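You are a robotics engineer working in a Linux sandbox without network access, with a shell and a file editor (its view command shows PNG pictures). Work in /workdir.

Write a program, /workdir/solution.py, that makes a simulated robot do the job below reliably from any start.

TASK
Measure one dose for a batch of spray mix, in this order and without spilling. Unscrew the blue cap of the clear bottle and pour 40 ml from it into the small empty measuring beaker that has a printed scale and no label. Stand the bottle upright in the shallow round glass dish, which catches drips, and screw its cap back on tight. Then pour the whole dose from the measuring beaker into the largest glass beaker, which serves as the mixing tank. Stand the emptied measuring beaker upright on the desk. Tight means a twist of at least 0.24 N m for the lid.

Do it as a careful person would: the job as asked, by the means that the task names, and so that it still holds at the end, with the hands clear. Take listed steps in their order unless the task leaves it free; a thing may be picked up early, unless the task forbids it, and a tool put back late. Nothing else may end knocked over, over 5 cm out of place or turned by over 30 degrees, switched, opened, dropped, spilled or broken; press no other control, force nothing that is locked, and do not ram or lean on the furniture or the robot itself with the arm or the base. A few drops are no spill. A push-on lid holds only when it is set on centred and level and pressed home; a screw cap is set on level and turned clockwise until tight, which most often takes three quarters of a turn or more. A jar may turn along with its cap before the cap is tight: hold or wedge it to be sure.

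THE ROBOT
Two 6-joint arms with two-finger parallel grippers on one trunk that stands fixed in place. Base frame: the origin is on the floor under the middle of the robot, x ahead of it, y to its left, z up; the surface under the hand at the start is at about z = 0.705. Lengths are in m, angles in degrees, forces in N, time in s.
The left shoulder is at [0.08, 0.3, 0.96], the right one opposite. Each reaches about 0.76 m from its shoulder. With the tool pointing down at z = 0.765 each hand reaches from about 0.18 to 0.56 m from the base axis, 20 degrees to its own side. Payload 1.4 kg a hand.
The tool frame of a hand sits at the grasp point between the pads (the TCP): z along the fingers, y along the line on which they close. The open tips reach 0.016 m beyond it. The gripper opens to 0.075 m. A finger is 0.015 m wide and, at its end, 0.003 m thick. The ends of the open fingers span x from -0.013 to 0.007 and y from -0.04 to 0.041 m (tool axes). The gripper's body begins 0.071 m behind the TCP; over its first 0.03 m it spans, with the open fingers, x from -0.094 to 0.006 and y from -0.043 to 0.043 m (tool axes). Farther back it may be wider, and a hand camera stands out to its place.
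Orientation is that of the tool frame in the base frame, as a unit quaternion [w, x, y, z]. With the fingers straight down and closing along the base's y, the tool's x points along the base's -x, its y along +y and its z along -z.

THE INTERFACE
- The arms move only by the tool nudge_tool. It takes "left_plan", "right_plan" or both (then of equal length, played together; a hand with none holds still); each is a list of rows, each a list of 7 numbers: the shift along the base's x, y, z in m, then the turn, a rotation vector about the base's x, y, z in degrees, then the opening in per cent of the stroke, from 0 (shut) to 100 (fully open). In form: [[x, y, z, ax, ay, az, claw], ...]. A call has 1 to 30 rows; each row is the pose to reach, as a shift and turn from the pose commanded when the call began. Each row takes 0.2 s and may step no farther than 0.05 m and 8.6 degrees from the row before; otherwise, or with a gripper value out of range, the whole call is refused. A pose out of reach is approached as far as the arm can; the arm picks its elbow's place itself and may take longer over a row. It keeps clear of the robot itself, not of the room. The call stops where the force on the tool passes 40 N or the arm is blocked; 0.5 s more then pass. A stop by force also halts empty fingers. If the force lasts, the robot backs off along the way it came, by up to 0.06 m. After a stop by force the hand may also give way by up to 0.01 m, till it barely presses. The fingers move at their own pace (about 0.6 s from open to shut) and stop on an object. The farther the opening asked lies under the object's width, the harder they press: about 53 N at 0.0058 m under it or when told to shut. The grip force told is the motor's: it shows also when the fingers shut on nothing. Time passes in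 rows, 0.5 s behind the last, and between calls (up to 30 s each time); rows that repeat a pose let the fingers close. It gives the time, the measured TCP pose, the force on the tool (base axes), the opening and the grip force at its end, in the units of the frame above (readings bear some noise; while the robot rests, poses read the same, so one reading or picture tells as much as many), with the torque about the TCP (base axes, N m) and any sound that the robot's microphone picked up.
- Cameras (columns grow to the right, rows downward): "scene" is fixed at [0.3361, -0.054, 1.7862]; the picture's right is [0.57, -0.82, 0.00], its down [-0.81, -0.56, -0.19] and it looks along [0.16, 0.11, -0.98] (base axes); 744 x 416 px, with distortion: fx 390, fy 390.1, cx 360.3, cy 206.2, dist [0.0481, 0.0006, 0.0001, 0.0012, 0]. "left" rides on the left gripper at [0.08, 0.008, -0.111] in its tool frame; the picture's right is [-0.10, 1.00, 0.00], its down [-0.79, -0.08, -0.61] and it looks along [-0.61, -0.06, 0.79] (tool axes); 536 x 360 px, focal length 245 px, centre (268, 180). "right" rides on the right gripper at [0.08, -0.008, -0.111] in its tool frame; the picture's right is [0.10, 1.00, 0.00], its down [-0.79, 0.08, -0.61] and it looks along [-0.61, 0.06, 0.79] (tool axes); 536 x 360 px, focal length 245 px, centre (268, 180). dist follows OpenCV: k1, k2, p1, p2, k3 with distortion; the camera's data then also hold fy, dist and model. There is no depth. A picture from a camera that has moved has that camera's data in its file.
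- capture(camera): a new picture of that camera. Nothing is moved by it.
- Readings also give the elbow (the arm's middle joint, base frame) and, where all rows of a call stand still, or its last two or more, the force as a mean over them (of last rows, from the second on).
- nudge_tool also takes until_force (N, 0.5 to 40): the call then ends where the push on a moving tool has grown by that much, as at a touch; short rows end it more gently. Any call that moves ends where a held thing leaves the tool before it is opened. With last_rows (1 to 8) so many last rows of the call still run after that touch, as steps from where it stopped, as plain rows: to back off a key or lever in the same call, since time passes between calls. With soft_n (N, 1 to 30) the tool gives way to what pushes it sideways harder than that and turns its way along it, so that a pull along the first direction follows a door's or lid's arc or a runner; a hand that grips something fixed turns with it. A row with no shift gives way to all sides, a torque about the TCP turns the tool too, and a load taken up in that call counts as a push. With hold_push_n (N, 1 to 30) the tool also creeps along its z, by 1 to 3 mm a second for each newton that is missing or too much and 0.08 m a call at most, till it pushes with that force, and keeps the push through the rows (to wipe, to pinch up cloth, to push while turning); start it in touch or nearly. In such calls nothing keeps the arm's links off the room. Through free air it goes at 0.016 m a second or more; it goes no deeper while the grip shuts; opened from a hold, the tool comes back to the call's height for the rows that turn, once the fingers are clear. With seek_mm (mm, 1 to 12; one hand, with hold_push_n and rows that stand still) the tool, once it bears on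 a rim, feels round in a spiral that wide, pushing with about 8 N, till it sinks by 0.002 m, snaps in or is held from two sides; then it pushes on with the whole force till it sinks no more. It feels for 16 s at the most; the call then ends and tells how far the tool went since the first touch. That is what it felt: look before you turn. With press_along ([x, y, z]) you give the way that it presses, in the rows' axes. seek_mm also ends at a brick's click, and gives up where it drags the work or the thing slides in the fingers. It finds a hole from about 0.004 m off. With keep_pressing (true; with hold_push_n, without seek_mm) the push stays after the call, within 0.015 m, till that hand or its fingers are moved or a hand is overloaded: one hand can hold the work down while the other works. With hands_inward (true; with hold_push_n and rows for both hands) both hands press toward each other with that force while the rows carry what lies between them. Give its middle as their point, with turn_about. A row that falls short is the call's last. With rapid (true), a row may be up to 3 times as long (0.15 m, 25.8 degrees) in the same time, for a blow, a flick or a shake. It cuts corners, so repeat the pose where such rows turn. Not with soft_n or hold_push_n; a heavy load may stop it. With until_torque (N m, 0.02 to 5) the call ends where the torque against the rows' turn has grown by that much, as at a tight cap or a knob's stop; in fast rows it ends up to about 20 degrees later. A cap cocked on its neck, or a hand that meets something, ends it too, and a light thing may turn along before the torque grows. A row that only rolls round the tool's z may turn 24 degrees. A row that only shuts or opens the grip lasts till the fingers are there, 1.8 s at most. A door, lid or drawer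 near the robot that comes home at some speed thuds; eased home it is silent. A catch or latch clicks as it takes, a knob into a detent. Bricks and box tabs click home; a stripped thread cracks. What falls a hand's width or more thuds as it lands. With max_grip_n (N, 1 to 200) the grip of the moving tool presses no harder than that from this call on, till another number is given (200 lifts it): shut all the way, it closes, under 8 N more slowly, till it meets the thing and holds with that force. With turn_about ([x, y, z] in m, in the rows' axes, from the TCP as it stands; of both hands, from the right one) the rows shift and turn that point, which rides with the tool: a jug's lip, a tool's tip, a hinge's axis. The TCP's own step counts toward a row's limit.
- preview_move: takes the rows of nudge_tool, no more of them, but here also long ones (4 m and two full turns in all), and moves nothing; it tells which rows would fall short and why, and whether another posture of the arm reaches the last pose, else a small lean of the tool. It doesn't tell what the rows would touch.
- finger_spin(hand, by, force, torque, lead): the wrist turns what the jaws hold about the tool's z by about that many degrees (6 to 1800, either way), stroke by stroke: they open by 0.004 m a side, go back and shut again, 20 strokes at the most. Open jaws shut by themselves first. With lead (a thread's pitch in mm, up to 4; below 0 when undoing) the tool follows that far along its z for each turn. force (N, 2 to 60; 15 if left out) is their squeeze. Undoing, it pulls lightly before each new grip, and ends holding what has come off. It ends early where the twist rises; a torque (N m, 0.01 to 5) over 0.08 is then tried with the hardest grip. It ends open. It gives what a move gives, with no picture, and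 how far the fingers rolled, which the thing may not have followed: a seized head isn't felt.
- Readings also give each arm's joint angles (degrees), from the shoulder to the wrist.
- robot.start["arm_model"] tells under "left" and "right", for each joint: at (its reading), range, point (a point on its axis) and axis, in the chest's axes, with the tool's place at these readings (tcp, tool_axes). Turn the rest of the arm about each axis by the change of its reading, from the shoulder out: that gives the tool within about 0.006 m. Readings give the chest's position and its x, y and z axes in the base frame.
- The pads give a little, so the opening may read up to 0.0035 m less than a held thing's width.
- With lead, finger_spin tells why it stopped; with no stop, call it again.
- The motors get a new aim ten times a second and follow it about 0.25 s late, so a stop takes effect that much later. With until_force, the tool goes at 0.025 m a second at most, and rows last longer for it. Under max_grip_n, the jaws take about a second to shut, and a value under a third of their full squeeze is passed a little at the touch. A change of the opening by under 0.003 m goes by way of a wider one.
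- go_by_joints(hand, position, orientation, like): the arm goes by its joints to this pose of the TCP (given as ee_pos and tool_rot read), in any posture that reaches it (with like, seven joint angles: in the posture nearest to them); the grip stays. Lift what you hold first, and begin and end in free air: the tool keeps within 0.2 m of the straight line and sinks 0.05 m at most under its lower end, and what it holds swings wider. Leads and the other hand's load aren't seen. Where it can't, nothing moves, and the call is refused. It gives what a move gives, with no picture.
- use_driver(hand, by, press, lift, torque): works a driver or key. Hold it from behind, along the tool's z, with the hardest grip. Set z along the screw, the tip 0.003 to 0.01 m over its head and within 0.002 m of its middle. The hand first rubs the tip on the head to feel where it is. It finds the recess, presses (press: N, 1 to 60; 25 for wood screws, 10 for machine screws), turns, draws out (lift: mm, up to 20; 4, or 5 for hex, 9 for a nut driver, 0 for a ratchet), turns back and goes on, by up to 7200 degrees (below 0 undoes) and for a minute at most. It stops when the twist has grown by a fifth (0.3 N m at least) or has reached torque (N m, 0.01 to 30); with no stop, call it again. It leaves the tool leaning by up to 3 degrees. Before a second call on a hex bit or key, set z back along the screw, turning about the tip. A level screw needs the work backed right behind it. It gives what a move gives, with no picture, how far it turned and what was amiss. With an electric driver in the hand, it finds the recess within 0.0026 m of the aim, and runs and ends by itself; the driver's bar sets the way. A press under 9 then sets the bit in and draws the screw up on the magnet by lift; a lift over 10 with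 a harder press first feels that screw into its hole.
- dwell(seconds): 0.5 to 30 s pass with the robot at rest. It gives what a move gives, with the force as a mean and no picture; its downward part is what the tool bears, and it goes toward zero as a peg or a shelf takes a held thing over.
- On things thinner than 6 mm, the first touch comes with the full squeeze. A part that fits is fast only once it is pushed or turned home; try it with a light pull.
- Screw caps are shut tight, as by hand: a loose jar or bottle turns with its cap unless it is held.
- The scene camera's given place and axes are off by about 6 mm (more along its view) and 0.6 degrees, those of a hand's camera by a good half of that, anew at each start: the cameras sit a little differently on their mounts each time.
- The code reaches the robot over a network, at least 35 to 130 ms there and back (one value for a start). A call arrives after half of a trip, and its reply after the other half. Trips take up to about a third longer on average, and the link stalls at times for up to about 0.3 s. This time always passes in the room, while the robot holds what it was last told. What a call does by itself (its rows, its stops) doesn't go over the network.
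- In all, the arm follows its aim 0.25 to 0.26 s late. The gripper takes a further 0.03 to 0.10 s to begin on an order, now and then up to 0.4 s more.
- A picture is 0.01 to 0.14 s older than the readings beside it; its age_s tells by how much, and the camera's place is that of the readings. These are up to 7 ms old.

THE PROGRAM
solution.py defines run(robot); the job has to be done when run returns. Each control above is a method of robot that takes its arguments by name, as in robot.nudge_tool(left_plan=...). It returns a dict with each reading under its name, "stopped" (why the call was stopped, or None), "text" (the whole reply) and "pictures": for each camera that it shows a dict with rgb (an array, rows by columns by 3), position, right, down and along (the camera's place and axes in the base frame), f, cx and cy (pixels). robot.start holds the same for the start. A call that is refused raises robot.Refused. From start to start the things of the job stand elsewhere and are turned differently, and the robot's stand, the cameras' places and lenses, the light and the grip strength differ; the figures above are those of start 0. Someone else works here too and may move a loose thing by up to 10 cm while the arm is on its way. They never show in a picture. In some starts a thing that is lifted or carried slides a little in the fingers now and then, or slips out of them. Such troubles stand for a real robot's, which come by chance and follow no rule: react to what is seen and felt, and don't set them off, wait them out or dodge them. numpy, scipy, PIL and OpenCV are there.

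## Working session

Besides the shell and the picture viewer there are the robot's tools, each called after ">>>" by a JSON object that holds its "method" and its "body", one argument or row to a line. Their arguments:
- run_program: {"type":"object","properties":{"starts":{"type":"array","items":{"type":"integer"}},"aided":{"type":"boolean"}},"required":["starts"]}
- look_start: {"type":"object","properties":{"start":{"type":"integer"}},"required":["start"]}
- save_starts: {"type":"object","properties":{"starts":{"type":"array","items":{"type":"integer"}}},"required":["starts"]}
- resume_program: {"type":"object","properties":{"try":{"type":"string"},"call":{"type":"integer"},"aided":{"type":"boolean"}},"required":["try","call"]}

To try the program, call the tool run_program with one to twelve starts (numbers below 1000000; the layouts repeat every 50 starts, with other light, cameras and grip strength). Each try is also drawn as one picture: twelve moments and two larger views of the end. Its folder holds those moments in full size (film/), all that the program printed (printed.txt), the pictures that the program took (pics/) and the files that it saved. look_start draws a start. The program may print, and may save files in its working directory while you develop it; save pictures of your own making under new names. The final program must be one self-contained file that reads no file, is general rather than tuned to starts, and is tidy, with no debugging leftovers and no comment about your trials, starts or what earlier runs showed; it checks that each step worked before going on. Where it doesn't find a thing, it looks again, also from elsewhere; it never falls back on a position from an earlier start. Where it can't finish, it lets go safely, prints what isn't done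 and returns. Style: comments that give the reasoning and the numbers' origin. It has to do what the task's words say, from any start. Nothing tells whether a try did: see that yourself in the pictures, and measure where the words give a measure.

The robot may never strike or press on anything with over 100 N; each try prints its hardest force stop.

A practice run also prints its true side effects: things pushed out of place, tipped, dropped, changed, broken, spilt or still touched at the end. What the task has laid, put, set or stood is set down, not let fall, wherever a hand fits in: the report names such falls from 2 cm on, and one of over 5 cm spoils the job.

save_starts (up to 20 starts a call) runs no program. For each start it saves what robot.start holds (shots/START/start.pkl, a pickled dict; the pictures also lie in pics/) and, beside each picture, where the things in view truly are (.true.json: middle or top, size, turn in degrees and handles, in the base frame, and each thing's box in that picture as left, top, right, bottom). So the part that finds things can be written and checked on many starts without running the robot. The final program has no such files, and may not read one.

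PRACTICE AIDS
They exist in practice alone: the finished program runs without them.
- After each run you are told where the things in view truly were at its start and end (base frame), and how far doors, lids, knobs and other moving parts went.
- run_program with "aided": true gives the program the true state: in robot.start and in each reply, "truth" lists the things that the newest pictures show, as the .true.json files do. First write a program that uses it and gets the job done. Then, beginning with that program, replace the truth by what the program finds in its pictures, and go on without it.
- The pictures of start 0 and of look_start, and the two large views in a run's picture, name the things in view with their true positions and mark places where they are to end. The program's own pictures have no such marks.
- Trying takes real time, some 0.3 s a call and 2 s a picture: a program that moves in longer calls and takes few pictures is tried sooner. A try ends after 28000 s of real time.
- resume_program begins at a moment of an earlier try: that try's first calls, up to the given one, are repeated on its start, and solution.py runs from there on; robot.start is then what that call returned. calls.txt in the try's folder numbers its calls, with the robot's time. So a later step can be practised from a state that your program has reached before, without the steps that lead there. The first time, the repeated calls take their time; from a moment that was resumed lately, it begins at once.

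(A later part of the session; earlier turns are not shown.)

```bash
cd /workdir; cat src/p1_geometry.py src/p3_motion.py
```

```text
"""Measure 40 ml from the bottle into the measuring beaker, recap the bottle in the dish, tip the dose into the tank.

The right hand holds the bottle throughout. The left hand unscrews the cap, keeps it while its camera
watches the pour, screws it on again and then empties the measuring beaker. The cap needs both hands and
the dish usually lies beyond the left one, so the bottle is slid over in its dish for capping and slid back.

The pose readings are off by millimetres and degrees, but a hand's camera is fixed to its fingers, so every
fine step is aimed by that hand's own camera from close by. Lengths are in m and angles in degrees.
"""
import itertools

import cv2
import numpy as np
from scipy.ndimage import map_coordinates
from scipy.optimize import least_squares, minimize
from scipy.spatial.transform import Rotation

# ---------------------------------------------------------------------------------------------- geometry

DESK = 0.705
UP = np.array([0.0, 0.0, 1.0])
SIDE = {"left": -1.0, "right": 1.0}


def unit(v):
    return v / (np.linalg.norm(v) + 1e-12)


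def flat(v):
    return np.array([v[0], v[1], 0.0])


def on_desk(p):
    return np.array([p[0], p[1], DESK])


def apart(a, b):
    """Distance seen from above."""
    return float(np.hypot(a[0] - b[0], a[1] - b[1]))


def toward(azimuth):
    return np.array([np.cos(np.radians(azimuth)), np.sin(np.radians(azimuth)), 0.0])


def azimuth_of(v):
    return float(np.degrees(np.arctan2(v[1], v[0])))


def from_rotvec(v):
    return cv2.Rodrigues(np.radians(np.asarray(v, float)))[0]


def rotvec(R):
    return np.degrees(Rotation.from_matrix(R).as_rotvec())


def turn(axis, angle):
    return from_rotvec(np.asarray(axis, float) * angle)


def angle_between(a, b):
    return float(np.degrees(np.arccos(np.clip(unit(a) @ unit(b), -1, 1))))


def swing(a, b):
    """The smallest rotation that takes direction a to direction b."""
    return turn(unit(np.cross(a, b)), angle_between(a, b))


def circle(centre, axis, radius, count=48):
    a = unit(np.cross(axis, [0.3, 0.9, 0.1]))
    t = np.linspace(0, 2 * np.pi, count, endpoint=False)[:, None]
    return centre + radius * (np.cos(t) * a + np.sin(t) * np.cross(axis, a))


# ------------------------------------------------------------------------------------------ arm and room

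# Link lengths and joint ranges are those of robot.start["arm_model"], which is the same for every stand.
LEVEL_TOOL = np.array([[0.0, 0.0, 1.0], [0.0, 1.0, 0.0], [-1.0, 0.0, 0.0]])
UPPER_ARM, FOREARM, WRIST = 0.264, np.hypot(0.245, 0.06), 0.074
FOREARM_BEND = np.degrees(np.arctan2(0.06, 0.245))
WRIST_TO_TCP = np.array([0.044, 0.0, 0.1663])
# The elbow is straight at 14 degrees; its lower limit here leaves some reach for making up for sag.
JOINT_LOW = np.array([-148.0, -88.0, 20.0, -88.0, 2.0, -118.0])
JOINT_HIGH = np.array([173.0, 118.0, 175.0, 88.0, 178.0, 118.0])
STROKE = 0.075


def arm_base(hand):
    return np.array([0.06, -0.3 * SIDE[hand], 0.96])


def bearing(hand, p):
    return azimuth_of(p - arm_base(hand))


def tool_frame(heading, lean, camera_up=False):
    """The fingers point along the heading, lean from straight down and close horizontally."""
    R = turn(UP, heading) @ turn([0, 1, 0], 90 - lean) @ LEVEL_TOOL
    return R @ np.diag([-1.0, -1.0, 1.0]) if camera_up else R


def joints_for(hand, p, R):
    """The six joint angles for a tool pose, or None beyond the arm's length."""
    side = SIDE[hand]
    wrist = p - R @ WRIST_TO_TCP - arm_base(hand)
    yaw = azimuth_of(wrist)
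    M = turn(UP, -yaw) @ R @ LEVEL_TOOL.T
    pitch = (np.degrees(np.arctan2(-M[2, 0], M[0, 0])) + 135) % 360 - 45
    out = np.hypot(wrist[0], wrist[1]) - 0.02 - WRIST * np.sin(np.radians(pitch))
    up = wrist[2] - WRIST * np.cos(np.radians(pitch))
    cosine = (out ** 2 + up ** 2 - UPPER_ARM ** 2 - FOREARM ** 2) / (2 * UPPER_ARM * FOREARM)
    if abs(cosine) > 1:
        return None
    bend = np.arccos(cosine)
    shoulder = np.degrees(np.arctan2(out, up) - np.arctan2(FOREARM * np.sin(bend), UPPER_ARM + FOREARM * cosine))
    elbow = np.degrees(bend) + FOREARM_BEND
    sway, roll = np.degrees([np.arcsin(np.clip(M[1, 0], -1, 1)), np.arctan2(-M[1, 2], M[1, 1])])
    return np.array([side * yaw, shoulder, elbow, pitch - shoulder - elbow, 90 - side * sway, side * roll])


def arm_points(hand, q):
    """The elbow, the forearm's crook and the two wrist joints."""
    outward = toward(SIDE[hand] * q[0])
    angles = np.radians([q[1], q[1] + q[2] - 90, q[1] + q[2], q[1] + q[2] + q[3]])[:, None]
    links = np.array([[UPPER_ARM], [0.06], [0.245], [WRIST]]) * (np.sin(angles) * outward + np.cos(angles) * UP)
    return arm_base(hand) + 0.02 * outward + np.cumsum(links, 0)


def pose_for(hand, q):
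    side = SIDE[hand]
    R = (turn(UP, side * q[0]) @ turn([0, 1, 0], q[1] + q[2] + q[3] - 90) @ turn(UP, side * (90 - q[4]))
         @ turn([1, 0, 0], side * q[5]) @ LEVEL_TOOL)
    return arm_points(hand, q)[3] + R @ WRIST_TO_TCP, R


# The gripper as balls (x, y, z, radius in the tool frame), after the given spans of fingers, body and camera.
FINGER_BALLS = np.array([(-0.003, 0.002, 0.010, 0.007), (-0.008, 0.004, -0.010, 0.010), (-0.005, 0.009, -0.030, 0.011),
                         (-0.025, 0.007, -0.030, 0.010), (-0.008, 0.016, -0.055, 0.014), (-0.040, 0.014, -0.055, 0.014)])
BODY_BALLS = np.array([(x, y, -0.083, 0.012) for x in (-0.006, -0.03, -0.058, -0.082) for y in (-0.031, -0.01, 0.01, 0.031)]
                      + [(-0.044, 0, z, 0.034) for z in (-0.11, -0.138, -0.166)])
CAMERA_BALLS = np.array([(0.086, 0.008, -0.119, 0.021), (0.055, 0.008, -0.125, 0.01), (0.03, 0.008, -0.13, 0.01)])
LINK_RADIUS = 0.047


def placed(balls, p, R):
    return np.c_[p + balls[:, :3] @ R.T, balls[:, 3]]


def arm_balls(hand, q, p, R, opening):
    finger = FINGER_BALLS + [0, opening / 2, 0, 0]
    gripper = np.vstack([finger, finger * [1, -1, 1, 1], BODY_BALLS, CAMERA_BALLS * [1, -SIDE[hand], 1, 1]])
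    elbow, crook, first, second = arm_points(hand, q)
    links = np.vstack([elbow, crook + np.linspace(0, 1, 7)[:, None] * (first - crook), (first + second) / 2])
    return np.vstack([placed(gripper, p, R), np.c_[links, np.full(len(links), LINK_RADIUS)]])


def gap_to_balls(a, b):
    return float((np.linalg.norm(a[:, None, :3] - b[:, :3], axis=2) - a[:, None, 3] - b[:, 3]).min())


def gap_to_posts(balls, posts):
    """Posts are upright cylinders on the desk: rows of x, y, radius and the height of the top."""
    side = np.linalg.norm(balls[:, None, :2] - posts[:, :2], axis=2) - posts[:, 2]
    over = balls[:, None, 2] - posts[:, 3]
    distance = np.where((side > 0) & (over > 0), np.hypot(side, over), np.maximum(side, over))
    return float((distance - balls[:, None, 3]).min())


def roomiest(options, room, enough=0.03, least=0.004):
    """Of (dislike, option) pairs the one whose room, counted up to enough, most exceeds its dislike (both in m)."""
    best, best_value = None, -np.inf
    for dislike, option in sorted(options, key=lambda pair: pair[0]):
        if enough - dislike <= best_value:
            break
        gap = min(room(option), enough)
        if gap >= least and gap - dislike > best_value:
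            best, best_value = option, gap - dislike
    return best


# ------------------------------------------------------------------------------------------------ motion

class Trouble(Exception):
    """A step did not work; it may be tried again."""


def blend(a, b, share):
    return a[0] + share * (b[0] - a[0]), from_rotvec(share * rotvec(b[1] @ a[1].T)) @ a[1]


def strides(a, b, step, angle):
    """How many steps of this length or angle lie between two poses."""
    return max(np.linalg.norm(b[0] - a[0]) / step, np.linalg.norm(rotvec(b[1] @ a[1].T)) / angle, 1e-6)


def paced(path, step, angle):
    """One pose for each row along a path; the first and last rows are short, so that nothing sloshes or swings."""
    marks = np.cumsum([0] + [strides(a, b, step, angle) for a, b in zip(path, path[1:])])
    lengths = np.ones(int(np.ceil(marks[-1])) + (marks[-1] > 2))
    lengths[[0, -1]] = 0.5
    poses = []
    for mark in np.cumsum(lengths) * marks[-1] / lengths.sum():
        k = min(np.searchsorted(marks, mark), len(path) - 1)
        poses.append(blend(path[k - 1], path[k], (mark - marks[k - 1]) / (marks[k] - marks[k - 1])))
    return poses


def raised(pose, height):
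    return pose[0] + height * UP, pose[1]


# Each thing as a stack of cylinders (radius, height of the top), and its width where it is gripped.
STACKS = {"bottle": [(0.033, 0.085), (0.025, 0.105), (0.018, 0.137)], "beaker": [(0.028, 0.072)],
          "tank": [(0.048, 0.125)], "dish": [(0.044, 0.014)], "cap": [(0.017, 0.016)]}
WIDTHS = {"bottle": 0.066, "beaker": 0.051, "cap": 0.034}


class Held:
    """A thing in the fingers: the middle of its foot and its axis, in the tool frame."""

    def __init__(self, name, pose, foot):
        self.name, self.heading, self.upright = name, azimuth_of(pose[1][:, 2]), pose[1]
        self.foot, self.axis = (foot - pose[0]) @ pose[1], UP @ pose[1]
        balls, low = [], 0.0
        for radius, top in STACKS[name]:
            for height in np.linspace(low + 0.008, top - 0.008, int((top - low) / 0.025) + 1):
                balls += [(*point, 0.008) for point in circle(self.foot + height * self.axis, self.axis, radius - 0.007, 8)]
            low = top
        self.balls = np.array(balls)

    def standing(self, foot, heading):
        """The tool pose in which it is upright with its foot there."""
        R = turn(UP, heading - self.heading) @ swing(self.upright @ self.axis, UP) @ self.upright
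        return foot - R @ self.foot, R

    def pouring(self, lip, heading, azimuth, tilt, height, radius):
        """The tool pose in which it is tipped toward the azimuth, with the lowest point of its mouth at the lip."""
        p, R = self.standing(-height * UP - radius * toward(azimuth), heading)
        tip = turn(toward(azimuth + 90), tilt)
        return lip + tip @ p, tip @ R


class Arm:
    """One arm. Its soft joints trail their command, so each move is given from where the hand is read to be."""

    def __init__(self, robot, hand, readings):
        self.robot, self.hand, self.readings = robot, hand, readings
        self.camera = CAMERA_PLACE[hand]
        self.plumb = np.eye(3)  # from the tool's frame as read to the true one, as far as a picture has shown it
        self.claw = 100.0
        self.held = None
        self.aim = self.pose

    @property
    def pose(self):
        w, x, y, z = self.readings[self.hand + "_tool_rot"]
        return np.array(self.readings[self.hand + "_ee_pos"]), Rotation.from_quat([x, y, z, w]).as_matrix() @ self.plumb

    @property
    def heading(self):
        return azimuth_of(self.pose[1][:, 2])

    @property
    def opening(self):
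        return self.readings[self.hand + "_opening"]

    def held_point(self, height=0.0):
        """Where the point of the held thing's axis at this height over its foot is."""
        p, R = self.pose
        return p + R @ (self.held.foot + height * self.held.axis)

    def view(self, picture):
        p, R = self.pose
        return View(picture, p + R @ self.camera, CAMERA_AXES[self.hand] @ R.T)

    def look(self):
        return self.view(self.robot.capture(camera=self.hand)["pictures"][self.hand])

    def set_plumb(self, axis, point):
        """Takes an axis that was seen for truly upright; gives where a point seen with it then lies."""
        p, R = self.pose
        fix = swing(axis, UP)
        change = R.T @ fix @ R
        self.plumb, self.aim = self.plumb @ change, (self.aim[0], self.aim[1] @ change)
        return p + fix @ (point - p)

    def rows(self, poses, start):
        return [[*map(float, p - start[0]), *map(float, rotvec(R @ start[1].T)), float(self.claw)] for p, R in poses]

    def book(self, reply, start, end):
        """Notes a call's outcome; tells whether it was stopped."""
        self.readings.update(reply)
        self.aim = self.pose if reply["stopped"] else (self.aim[0] + end[0] - start[0], end[1] @ start[1].T @ self.aim[1])
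        if self.held and self.opening < WIDTHS[self.held.name] - 0.008:
            name, self.lost_at, self.held = self.held.name, self.held_point(), None
            raise Slipped(self, name)
        return bool(reply["stopped"])

    def play(self, poses, may_stop=False, **options):
        """One row for each pose; tells whether the rows were stopped."""
        start = self.pose
        for first in range(0, len(poses), 30):
            part = poses[first:first + 30]
            reply = self.robot.nudge_tool(**{self.hand + "_plan": self.rows(part, start)}, **options)
            stopped = self.book(reply, start, part[-1])
            if "hold_push_n" in options:
                self.aim = self.pose
            if stopped and not may_stop:
                raise Trouble(f"the {self.hand} arm was stopped: {reply['stopped']}")
            if stopped:
                return True
            start = part[-1]
        return False

    def follow(self, path, step=0.04, angle=8.0, **options):
        return self.play(paced([self.pose] + path, step, angle), **options)

    def shift(self, by, step=0.015):
        p, R = self.pose
        self.follow([(p + by, R)], step)

    def settle(self, pose, within=0.002, tries=3, step=0.02):
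        """Goes to a pose, and makes up for what the joints then lack."""
        for _ in range(tries):
            if strides(self.pose, pose, within, 500 * within) < 1:
                break
            self.follow([pose], step, 6.0)

    def wait(self, seconds):
        """The call itself adds half a second."""
        self.play([self.pose] * max(1, round((seconds - 0.5) / 0.2)))

    def relax(self, sag):
        """Commands the pose that the hand is in, so that it neither presses nor springs when it lets go."""
        p, R = self.pose
        self.follow([(2 * p - self.aim[0] + sag * UP, R @ self.aim[1].T @ R)], 0.02)

    def open(self, claw=100.0):
        self.held, self.claw = None, claw
        self.play([self.pose])

    def shut_on(self, name, foot, **options):
        """The pads give, so the opening may read up to 0.0035 less than the thing's width."""
        self.claw = 0.0
        self.play([self.pose], **options)
        if not -0.006 < self.opening - WIDTHS[name] < 0.004:
            width = self.opening
            self.open()
            raise Trouble(f"the {self.hand} hand shut to {width:.3f} m, not on the {name}")
        p, R = self.pose
        self.held = Held(name, (p, R), foot - R[:, 1] * ((foot - p) @ R[:, 1]))  # the fingers centre it

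    def lift(self, height):
        """The joints take up their friction and the load before the hand rises, so it needs a second go."""
        self.settle(raised(self.pose, height), 0.006, 2, 0.015)

    def lower_to_touch(self, expected):
        """Lowers the hand to about the expected height, and on until it stays behind its command."""
        p, R = self.pose
        self.settle((np.r_[p[:2], expected + 0.010], R), 0.003, 2, 0.012)
        behind = 0.0
        for _ in range(9):
            z = self.pose[0][2]
            self.play([(np.r_[p[:2], z - 0.006], R)])
            moved = z - self.pose[0][2]
            behind = behind + 0.006 - moved if moved < 0.003 else 0.0
            if behind > (0.009 if z < expected + 0.008 else 0.02):
                return
        raise Trouble(f"the {self.held.name} met nothing to stand on")


class Slipped(Trouble):
    def __init__(self, arm, name):
        super().__init__(f"the {name} slipped out of the {arm.hand} hand")
        self.arm, self.name = arm, name


class Desk:
    """What stands where, and how much room a pose of an arm has among it."""
    # Other lab things stand behind those of the job, none of the nearer ones higher than a small beaker.
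    CLUTTER_TOP = DESK + 0.075
    # A tall cabinet stands right of the work, 0.3 m beyond the things and at least this far from the robot.
    WALL_Y = -0.62

    def __init__(self, arms):
        self.arms = arms
        self.feet = {}
        self.front, self.back, self.wall = 0.25, 0.55, self.WALL_Y

    def posts(self, ignore=(), **moved):
        held = [arm.held.name for arm in self.arms.values() if arm.held]
        feet = {**{name: foot for name, foot in self.feet.items() if name not in held}, **moved}
        return np.array([(9.0, 9.0, 0.0, 0.0)] + [(*foot[:2], radius, DESK + top) for name, foot in feet.items()
                                                 if name not in ignore for radius, top in STACKS[name]])

    @staticmethod
    def balls(arm, pose, opening=None):
        """The arm's balls and the angle that its joints have to spare; no balls out of reach."""
        q = joints_for(arm.hand, *pose)
        if q is None:
            return None, -99.0
        balls = arm_balls(arm.hand, q, *pose, arm.opening if opening is None else opening)
        return balls, float(np.min([q - JOINT_LOW, JOINT_HIGH - q]))

    def other_arm(self, arm, poses=None):
        other = self.arms["left" if arm.hand == "right" else "right"]
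        parts = [self.balls(other, pose)[0] for pose in poses or [other.pose]]
        parts += [placed(other.held.balls, *pose) for pose in poses or [other.pose] if other.held]
        return np.vstack([part for part in parts if part is not None] + [[9.0, 9.0, 9.0, 0.0]])

    def room(self, arm, poses, posts, other, opening=None, held=None, load_posts=None):
        """The least gap at any of the poses; a degree to spare in a joint counts as 4 mm."""
        return min(self.gaps(arm, poses, posts, other, opening, held, load_posts))

    def gaps(self, arm, poses, posts, other, opening=None, held=None, load_posts=None):
        held = held or arm.held
        for pose in poses:
            balls, spare = self.balls(arm, pose, opening)
            if spare < 0:
                yield -0.1
                return
            x, y, z, r = balls.T
            gaps = [0.004 * spare, gap_to_posts(balls, posts), gap_to_balls(balls, other),
                    (z - r).min() - DESK + 0.012,  # the desk's height is known better than any place on it
                    (y - r).min() - self.wall,
                    (np.maximum(self.back - x, z - self.CLUTTER_TOP) - r).min() + 0.01,
                    (np.max([x - 0.11, np.abs(y) - 0.2, z - 0.98], axis=0) - r).min()]  # the trunk
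            if held:
                load = placed(held.balls, *pose)
                gaps += [gap_to_posts(load, posts if load_posts is None else load_posts), gap_to_balls(load, other)]
            yield min(gaps)

    def route(self, arm, goal):
        """The roomiest of the direct way and of detours over and around things. A vessel is kept upright."""
        start, posts, other = arm.pose, self.posts(), self.other_arm(arm)
        keep_upright = arm.held is not None and arm.held.name != "cap"

        def leg(a, b):
            shares = np.linspace(0, 1, int(strides(a, b, 0.025, 12.0)) + 2)[1:]
            ends = [joints_for(arm.hand, *pose) for pose in (a, b)]
            if keep_upright or ends[0] is None or ends[1] is None:
                return [blend(a, b, share) for share in shares]
            return [pose_for(arm.hand, ends[0] + share * (ends[1] - ends[0])) for share in shares]

        def path(stops):
            return [pose for a, b in zip([start] + stops, stops + [goal]) for pose in leg(a, b)]
        tight = [(end[0], 0.03 - max(self.room(arm, [end], posts, other), -0.01)) for end in (start, goal)]

        def room(stops):
            # Next to an end that is itself close to something, no more room can be asked for than it has.
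            poses = path(stops)
            return min(gap + max(0.0, *(lack - 0.4 * np.linalg.norm(pose[0] - end) for end, lack in tight))
                       for pose, gap in zip(poses, self.gaps(arm, poses, posts, other)))
        middle, options = blend(start, goal, 0.5), [(0.0, [])]
        for up in (0.04, 0.08, 0.13, 0.18):
            top = max(start[0][2], goal[0][2]) + up - 0.04
            options += [(0.002 + 0.02 * up, [raised(middle, up)]),
                        (0.003 + 0.02 * up, [raised(end, top - end[0][2]) for end in (start, goal)])]
        for azimuth, by, up in itertools.product(range(0, 360, 60), (0.07, 0.14), (0.0, 0.08)):
            options.append((0.003 + 0.03 * (by + up), [(middle[0] + by * toward(azimuth) + up * UP, middle[1])]))
        stops = roomiest(options, room, least=0.008)
        if stops is None:
            raise Trouble(f"the {arm.hand} hand has no clear way")
        return path(stops)

    def travel(self, arm, goal):
        """An open vessel goes at half the pace."""
        careful = arm.held is not None and arm.held.name != "cap"
        arm.follow(self.route(arm, goal), 0.025 if careful else 0.045, 8.0)
```

```bash
cd /workdir; sed -n 1,380p src/p4_job.py
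```

```text
# --------------------------------------------------------------------------------------------------- job

DOSE = 40.0
# The right hand holds the bottle's body from the side, its camera above, looking down on neck and desk. The
# wrist can do that only with the fingers turned well to the left of the arm's bearing.
BOTTLE_LEAN, BOTTLE_GRIP_HEIGHT = 56.0, 0.066
BOTTLE_HEADINGS = [(0.0002 * abs(offset - 68), offset) for offset in (68, 62, 75, 55, 85, 45, 95, 35, 110)]
# The left hand takes the cap from the other side, its camera below and level with the neck.
CAP_LEAN, CAP_STROKE, CAP_GRIP_RISE, CAP_CLAW = 45.0, 60.0, 0.004, 72.0
CAP_TORQUE = 0.45  # N m, about twice what counts as tight
CARRY_HEIGHT = 0.035  # clears the dish, sag included, and is no long fall
DISH_FLOOR = 0.004
GOOD_FIT = {"beaker": 0.33, "tank": 0.36, "dish": 0.22}  # true matches score about 0.5, chance ones under 0.25
SHOVE = 0.13  # someone may have moved a thing by 0.1, and the cameras disagree by the rest


class Job:
    def __init__(self, robot):
        self.robot, self.readings = robot, dict(robot.start)
        self.left, self.right = (Arm(robot, hand, self.readings) for hand in SIDE)
        self.desk = Desk({"left": self.left, "right": self.right})
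        self.feet = self.desk.feet
        self.capped, self.in_dish = True, False
        self.station = None  # where both hands work on the cap: spot, right heading, first left heading
        self.seat = None  # the ring as the left tool has it when its cap rests on the neck, and that tool's turn
        self.dish_home = None  # the bottle's foot and the right heading when it was stood in the dish
        self.dose = 0.0

    # ------------------------------------------------------------------------------------------- finding

    @staticmethod
    def aside(arm):
        """A pose in which the arm hides nothing of the desk from the scene camera."""
        side = SIDE[arm.hand]
        if arm.held and arm.held.name != "cap":
            return arm.held.standing(np.array([0.27, -0.40 * side, DESK + 0.15]), arm.held.heading - 40 * side)
        return np.array([0.19, -0.40 * side, 0.93]), tool_frame(-35 * side, 0)

    def scene(self):
        return View(self.robot.capture(camera="scene")["pictures"]["scene"])

    def survey(self):
        """Takes both arms out of the way, finds the four things from above and sees where the hand cameras sit."""
        arms = (self.left, self.right)
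        starts = [arm.pose for arm in arms]
        paths = [[blend(arm.pose, self.aside(arm), share) for share in np.linspace(0.1, 1, 10)] for arm in arms]
        reply = self.robot.nudge_tool(**{arm.hand + "_plan": arm.rows(path, arm.pose) for arm, path in zip(arms, paths)})
        for arm, start, path in zip(arms, starts, paths):
            arm.book(reply, start, path[-1])
            picture = self.robot.capture(camera=arm.hand)["pictures"][arm.hand]
            arm.camera = camera_place(arm.hand, [self.robot.start["pictures"][arm.hand], picture])
        view = self.scene()
        for name in ("bottle", "dish", "tank", "beaker"):
            self.find_from_above(view, name)
        places = np.array(list(self.feet.values()))
        self.desk.back = max(self.feet["beaker"][0] + 0.15, places[:, 0].max() + 0.075)
        self.desk.wall = min(Desk.WALL_Y, places[:, 1].min() - 0.28)
        # The desk's front edge is where its pale top gives way to the red-brown floor.
        xs = np.arange(0.15, places[:, 0].min() + 0.01, 0.005)
        strip = np.stack(np.broadcast_arrays(xs[:, None], np.linspace(-0.25, 0.15, 41), DESK), -1)
        pale = np.median(sample(tint(view.rgb), view.pixels(strip)), axis=1)
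        self.desk.front = xs[2 + np.argmax(pale[4:] - pale[:-4])]

    def find_from_above(self, view, name, near=None):
        """Finds a thing where the hands could work with it; near an earlier place, if it has one."""
        def possible(foot):
            others = [(other, at) for other, at in self.feet.items() if other != name]
            free = all(apart(foot, at) > STACKS[other][0][0] + 0.5 * STACKS[name][0][0] for other, at in others)
            hands = {"tank": ["left"], "beaker": ["left", "right"]}.get(name, ["right"])
            reached = all(apart(foot, arm_base(hand)) < 0.68 for hand in hands) and foot[0] > 0.22
            return free and reached and (near is None or apart(foot, near) < SHOVE + 0.03)
        if name == "bottle":
            found = [(1.0, place) for place in blue_blobs(view, DESK + MOUTH_HEIGHT)]
        else:
            places = [np.array([0.46 + x, y, DESK]) for x, y in grid(0.6, 0.04) if abs(x) < 0.26]
            found = Lines(view).search(name, [place for place in places if possible(place)], 0.04)
            # Seen from above, an empty beaker has the desk's colour, and one with a sample in it hasn't.
            colour = cv2.blur(tint(view.rgb), (9, 9))
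            found = [(score, foot) for score, foot in found if name == "dish" or
                     sample(colour, view.pixels([foot + 0.02 * UP]))[0] > np.median(sample(colour, view.pixels(places))) - 0.25]
        found = [foot for score, foot in found if score > 0.22 and possible(foot)]
        if not found:
            raise Trouble(f"the {name} is not to be seen")
        self.feet[name] = on_desk(found[0])

    def look_again(self, arm, name):
        """Looks for a thing from above, with the arm that sought it out of the way."""
        self.desk.travel(arm, self.aside(arm))
        self.find_from_above(self.scene(), name, self.feet[name])

    def see_glass(self, view, name, radius=SHOVE):
        """The foot and axis of a glass thing in a hand's picture, or None; first where it was last seen."""
        lines = Lines(view)
        for reach in sorted({min(0.03, radius), radius}):
            score, foot, axis = lines.find(name, self.feet[name], reach)
            others = [at for other, at in self.feet.items() if other not in (name, "bottle")]
            if score > GOOD_FIT[name] and abs(foot[2] - DESK) < 0.035 and all(apart(foot, at) > 0.04 for at in others):
                return foot, axis
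        return None

    def see_neck(self, view, radius):
        """The middle of the bottle's ring as the right hand's camera shows it from above, or None."""
        near = self.feet["bottle"] + RING_HEIGHT * UP
        if not self.capped:
            return fit_ring(view, near, radius)
        cap = fit_cap(view, near + CAP_TIGHT * UP, radius, CAP_WITH_RING)
        return None if cap is None else cap - CAP_TIGHT * UP

    def approach(self, arm, name, plan, see):
        """Goes to where the plan looks at a thing from, until it is seen where the plan took it to be.

        plan() gives a choice that begins with that pose, see(view) the thing's foot and axis or None.
        """
        for _ in range(4):
            choice = plan()
            if choice is None:
                raise Trouble(f"the {arm.hand} hand has no room at the {name}")
            self.desk.travel(arm, choice[0])
            arm.settle(choice[0], 0.008, 1)
            view = arm.look()
            seen = see(view)
            if seen is None:
                self.look_again(arm, name)
                continue
            moved, self.feet[name] = apart(seen[0], self.feet[name]), seen[0]
            if moved < 0.035:
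                return choice, view, seen[1]
        raise Trouble(f"the {arm.hand} hand's camera does not find the {name}")

    # ---------------------------------------------------------------------------------------- the bottle

    def bottle_grip(self, heading, height=BOTTLE_GRIP_HEIGHT):
        """The pads' middle is 3 mm short of the TCP."""
        return self.feet["bottle"] + height * UP + 0.003 * toward(heading), tool_frame(heading, BOTTLE_LEAN, True)

    def take_bottle(self):
        """The open fingers have 4 mm to spare on each side, so they come down over the neck, aimed twice more."""
        right = self.right
        if right.held:
            return

        def plan():
            posts, other = self.desk.posts(ignore=["bottle"]), self.desk.other_arm(right)
            options = [(dislike, bearing("right", self.feet["bottle"]) + offset) for dislike, offset in BOTTLE_HEADINGS]
            heading = roomiest(options, lambda h: self.desk.room(
                right, [self.bottle_grip(h, z) for z in (BOTTLE_GRIP_HEIGHT, 0.13, 0.2)], posts, other, STROKE))
            return None if heading is None else (self.bottle_grip(heading, 0.2), heading)

        def see(view):
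            neck = self.see_neck(view, SHOVE)
            return None if neck is None else (neck - RING_HEIGHT * UP, UP)
        (_, heading), view, _ = self.approach(right, "bottle", plan, see)
        neck = self.feet["bottle"] + RING_HEIGHT * UP
        self.feet["bottle"] = right.set_plumb(Lines(view).bottle_axis(neck), neck) - RING_HEIGHT * UP
        for height in (0.135, 0.105, BOTTLE_GRIP_HEIGHT):
            right.settle(self.bottle_grip(heading, height), 0.002, 2, 0.015)
            neck = self.see_neck(right.look(), 0.015)
            if neck is None:
                raise Trouble("the bottle is not under the right hand")
            self.feet["bottle"] = neck - RING_HEIGHT * UP
        right.settle(self.bottle_grip(heading), 0.003, 2)
        right.shut_on("bottle", self.feet["bottle"])
        self.check_bottle_in_hand(standing=True)

    def check_bottle_in_hand(self, standing=False):
        """Sees where the neck is in the hand. A bottle that slid in the air is taken to have turned between the pads."""
        right, held = self.right, self.right.held
        self.feet["bottle"] = right.held_point()
        neck = self.see_neck(right.look(), 0.03) if self.capped else \
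            fit_ring(right.look(), right.held_point(RING_HEIGHT), 0.025, right.pose[1] @ held.axis)
        if neck is None:
            raise Trouble("the bottle's neck does not show in the right hand")
        p, R = right.pose
        if not standing:
            pads = held.foot - (held.foot @ held.axis) * held.axis
            held.axis = unit((neck - p) @ R - pads)
        held.foot = (neck - p) @ R - RING_HEIGHT * held.axis
        self.feet["bottle"] = right.held_point()

    def carry(self, arm, spot, heading):
        """Brings the held thing upright over a spot."""
        if arm.held_point()[2] < DESK + 0.6 * CARRY_HEIGHT:
            arm.lift(CARRY_HEIGHT)
        goal = arm.held.standing(on_desk(spot) + CARRY_HEIGHT * UP, heading)
        self.desk.travel(arm, goal)
        arm.settle(goal, 0.004, 2)

    def put_down(self, arm, surface=DESK):
        arm.lower_to_touch(arm.pose[0][2] + surface - arm.held_point()[2])
        self.feet[arm.held.name] = arm.held_point()

    def let_go(self, arm):
        """Opens the hand round a thing that stands, and draws it up clear of it."""
        name = arm.held.name
        self.feet[name] = arm.held_point()
        arm.relax(0.004)
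        arm.open()
        self.withdraw(arm, name)

    def withdraw(self, arm, name):
        p, R = arm.pose
        top = self.feet[name][2] + STACKS[name][-1][1]
        arm.settle((p + 0.025 * UP, R), 0.004, 2, 0.012)
        arm.settle((np.r_[p[:2], top + 0.055] - 0.015 * toward(arm.heading), R), 0.015, 2, 0.025)

    # ------------------------------------------------------------------------------------------- the cap

    def cap_grip(self, ring, heading, rise=CAP_TIGHT):
        return ring + (rise + CAP_GRIP_RISE) * UP, tool_frame(heading, CAP_LEAN)

    def dish_heading(self):
        """The right hand's heading for standing the bottle in the dish, or None."""
        right, dish = self.right, on_desk(self.feet["dish"])
        posts, other = self.desk.posts(ignore=["dish", "bottle"]), np.array([[9.0, 9.0, 9.0, 0.0]])
        options = [(dislike, bearing("right", dish) + offset) for dislike, offset in BOTTLE_HEADINGS]
        return roomiest(options, lambda h: self.desk.room(
            right, [right.held.standing(dish + z * UP, h) for z in (DISH_FLOOR, CARRY_HEIGHT)], posts, other))

    def plan_station(self):
        """A spot that both hands work at well, and that the dish can be slid to by a short straight way.

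        The cap goes back on best where it came off, as the arms' errors are then the same.
        """
        left, right, dish = self.left, self.right, on_desk(self.feet["dish"])
        at_dish = right.heading if self.in_dish else self.dish_heading()
        if at_dish is None:
            raise Trouble("the right hand cannot reach the dish")
        posts, nobody = self.desk.posts(ignore=["dish", "bottle"]), np.array([[9.0, 9.0, 9.0, 0.0]])
        spots = [np.array([0.44 + x, y - 0.12, DESK]) for x, y in grid(0.24, 0.02)]
        options = []
        for spot in spots + [on_desk(self.station[0] if self.station else right.held_point()), dish]:
            reach = apart(spot, arm_base("left"))
            if reach > 0.66 or not self.desk.front + 0.065 < spot[0] < self.desk.back - 0.07:
                continue
            if not self.in_dish and apart(spot, dish) < 0.1:
                continue
            dislike = 0.03 * apart(spot, dish) + 0.15 * max(0.0, reach - 0.57)
            dislike += 0.004 * (apart(spot, self.station[0] if self.station else right.held_point()) > 0.005)
            options.append((dislike, spot))
        plans = {}

        def room(spot):
            way = dish + np.linspace(0, 1, 8)[:, None] * (spot - dish)
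            gap = gap_to_posts(np.c_[way[1:], np.full(7, STACKS["dish"][0][0])], posts)
            if gap < 0.012:
                return gap - 0.012
            best = -1.0
            for offset, sweep in itertools.product((68, 58, 80), (-45, -25, -65)):
                heading, first = bearing("right", spot) + offset, bearing("left", spot) + sweep
                slide = [right.held.standing(at, at_dish + (heading - at_dish) * k / 7) for k, at in enumerate(way)]
                strokes = [self.cap_grip(spot + RING_HEIGHT * UP, first + CAP_STROKE * k / 2) for k in range(3)]
                value = min(gap, self.desk.room(right, slide[:0:-2], posts, nobody),
                            self.desk.room(left, strokes + [raised(strokes[2], 0.05)], posts,
                                           self.desk.balls(right, slide[-1])[0], 0.055) + 0.005 if
                            joints_for("right", *slide[-1]) is not None else -1.0)
                if value > best + 0.003:
                    best, plans[tuple(spot)] = value, (spot, heading, first)
                if best > 0.027 or value < -0.05:
                    break
            return best
        spot = roomiest(options, room)
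        if spot is None:
            raise Trouble("there is no spot at which both hands can work on the cap")
        self.station = plans[tuple(spot)]

    def see_ring(self, radius=0.012, under_cap=True):
        """The ring in the left hand's picture; the bottle's place follows it."""
        ring = fit_ring(self.left.look(), self.feet["bottle"] + RING_HEIGHT * UP, radius, under_cap=under_cap)
        if ring is not None:
            self.feet["bottle"] = ring - RING_HEIGHT * UP
        return ring

    def reach_for_cap(self, heading):
        """Brings the left hand's open fingers round the cap that is on the bottle."""
        left = self.left
        self.feet["bottle"] = self.right.held_point()
        for back, radius in ((0.035, 0.04), (0.0, 0.015)):
            p, R = self.cap_grip(self.feet["bottle"] + RING_HEIGHT * UP, heading)
            pose = p + back * (UP - toward(heading)), R
            if back:
                self.desk.travel(left, pose)
            left.settle(pose, 0.003, 2)
            cap = fit_cap(left.look(), self.feet["bottle"] + (RING_HEIGHT + CAP_TIGHT) * UP, radius, CAP_ALONE)
            if cap is None:
                raise Trouble("the left hand's camera does not find the cap")
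            self.feet["bottle"] = cap - (RING_HEIGHT + CAP_TIGHT) * UP

    def grip_cap(self, heading, rise):
        """Shuts the left hand on the cap, whose middle is about rise over the ring."""
        ring = self.feet["bottle"] + RING_HEIGHT * UP
        self.left.settle(self.cap_grip(ring, heading, rise), 0.002, 2)
        self.left.shut_on("cap", ring + (rise - 0.008) * UP)

    def twist(self, angle, pace=7.5, **options):
        """Turns the left hand about the cap's upright axis; tells whether that was stopped."""
        p, R = self.left.pose
        return self.left.play([(p, turn(UP, a) @ R) for a in np.linspace(0, angle, int(np.ceil(abs(angle) / pace)) + 1)[1:]], **options)

    def regrip_cap(self, heading, rise):
        left = self.left
        left.open(CAP_CLAW)
        p, R = self.cap_grip(self.feet["bottle"] + RING_HEIGHT * UP, heading, rise)
        left.follow([(p + left.pose[0] - left.aim[0], R @ left.aim[1].T @ left.pose[1])], 0.02, 8.4)
        self.see_ring()
        self.grip_cap(heading, rise)

    def uncap(self):
        left, right = self.left, self.right
        if not self.capped:
            return
        self.take_bottle()
        self.plan_station()
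        spot, heading, first = self.station
        if apart(spot, right.held_point()) > 0.005 or abs(heading - right.heading) > 6:
            self.carry(right, spot, heading)
            self.put_down(right)
        self.reach_for_cap(first)
        self.grip_cap(first, CAP_TIGHT)
        for stroke in range(1, 13):
            self.twist(CAP_STROKE)
            rise = min(CAP_TIGHT + 0.0008 * stroke, CAP_LOOSE)
            # The thread runs for three quarters of a turn or more. From then on a light pull shows if it is free.
            if stroke * CAP_STROKE >= 300 and self.pull_cap():
                return
            self.regrip_cap(first, rise)
        raise Trouble("the cap does not come off")

    def pull_cap(self):
        left = self.left
        ring = self.see_ring()
        if ring is None:
            return False
        p, R = left.pose
        seat = (ring - p) @ R
        left.shift(0.03 * UP, 0.008)
        ring = self.see_ring(0.015)
        if ring is None or (seat - (ring - left.pose[0]) @ left.pose[1]) @ (UP @ R) < 0.005:
            left.shift(-0.03 * UP, 0.01)
            return False
        self.capped, self.seat = False, (seat, R)
        left.held = Held("cap", (p, R), p + R @ seat + (CAP_LOOSE - 0.008) * UP)
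        left.settle((p + 0.03 * UP, R), 0.004, 2)
        left.shift(0.02 * UP - 0.04 * toward(left.heading), 0.025)
        return True

    def off_seat(self, radius):
        """The shift of the left hand that would put its cap where it rested on the neck, or None."""
        if self.see_ring(radius) is None:
            return None
        p, R = self.left.pose
        return self.feet["bottle"] + RING_HEIGHT * UP - p - R @ self.seat[0]

    def seat_cap(self):
        """Lowers the cap in short steps, each aimed anew: joints that keep moving one way have no backlash."""
        left, (seat, R) = self.left, self.seat
        R = turn(UP, self.station[2] + CAP_STROKE - azimuth_of(R[:, 2])) @ R
        self.feet["bottle"] = self.right.held_point()
        above = self.feet["bottle"] + (RING_HEIGHT + 0.045) * UP - R @ seat, R
        self.desk.travel(left, above)
        # Range is what a camera judges worst, so further tries aim a little short and a little long.
        for bias in (0.0, 0.0, 0.002, -0.002):
            left.settle(above, 0.004, 2)
            for _ in range(12):
                miss = self.off_seat(0.03)
                if miss is None:
                    raise Trouble("the left hand's camera does not find the bottle's neck")
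                across, height = flat(miss) + bias * toward(left.heading), -miss[2]
                # The cap's skirt meets the neck 9 mm above its seat.
                if height < 0.0135 and np.linalg.norm(across) < 0.0012:
                    break
                down = np.clip(height - 0.011 - 1.5 * max(0.0, np.linalg.norm(across) - 0.002), 0.0, 0.008)
                left.play([(left.pose[0] + across - down * UP, R)])
            above = raised(left.pose, 0.025)
            left.play([left.pose] * 3, may_stop=True, hold_push_n=5, seek_mm=4, press_along=[0, 0, -1])
            miss = self.off_seat(0.015)
            if miss is not None and -miss[2] < 0.003:
                return
        left.settle(above, 0.004, 2)
        raise Trouble("the cap does not go over the neck")
```

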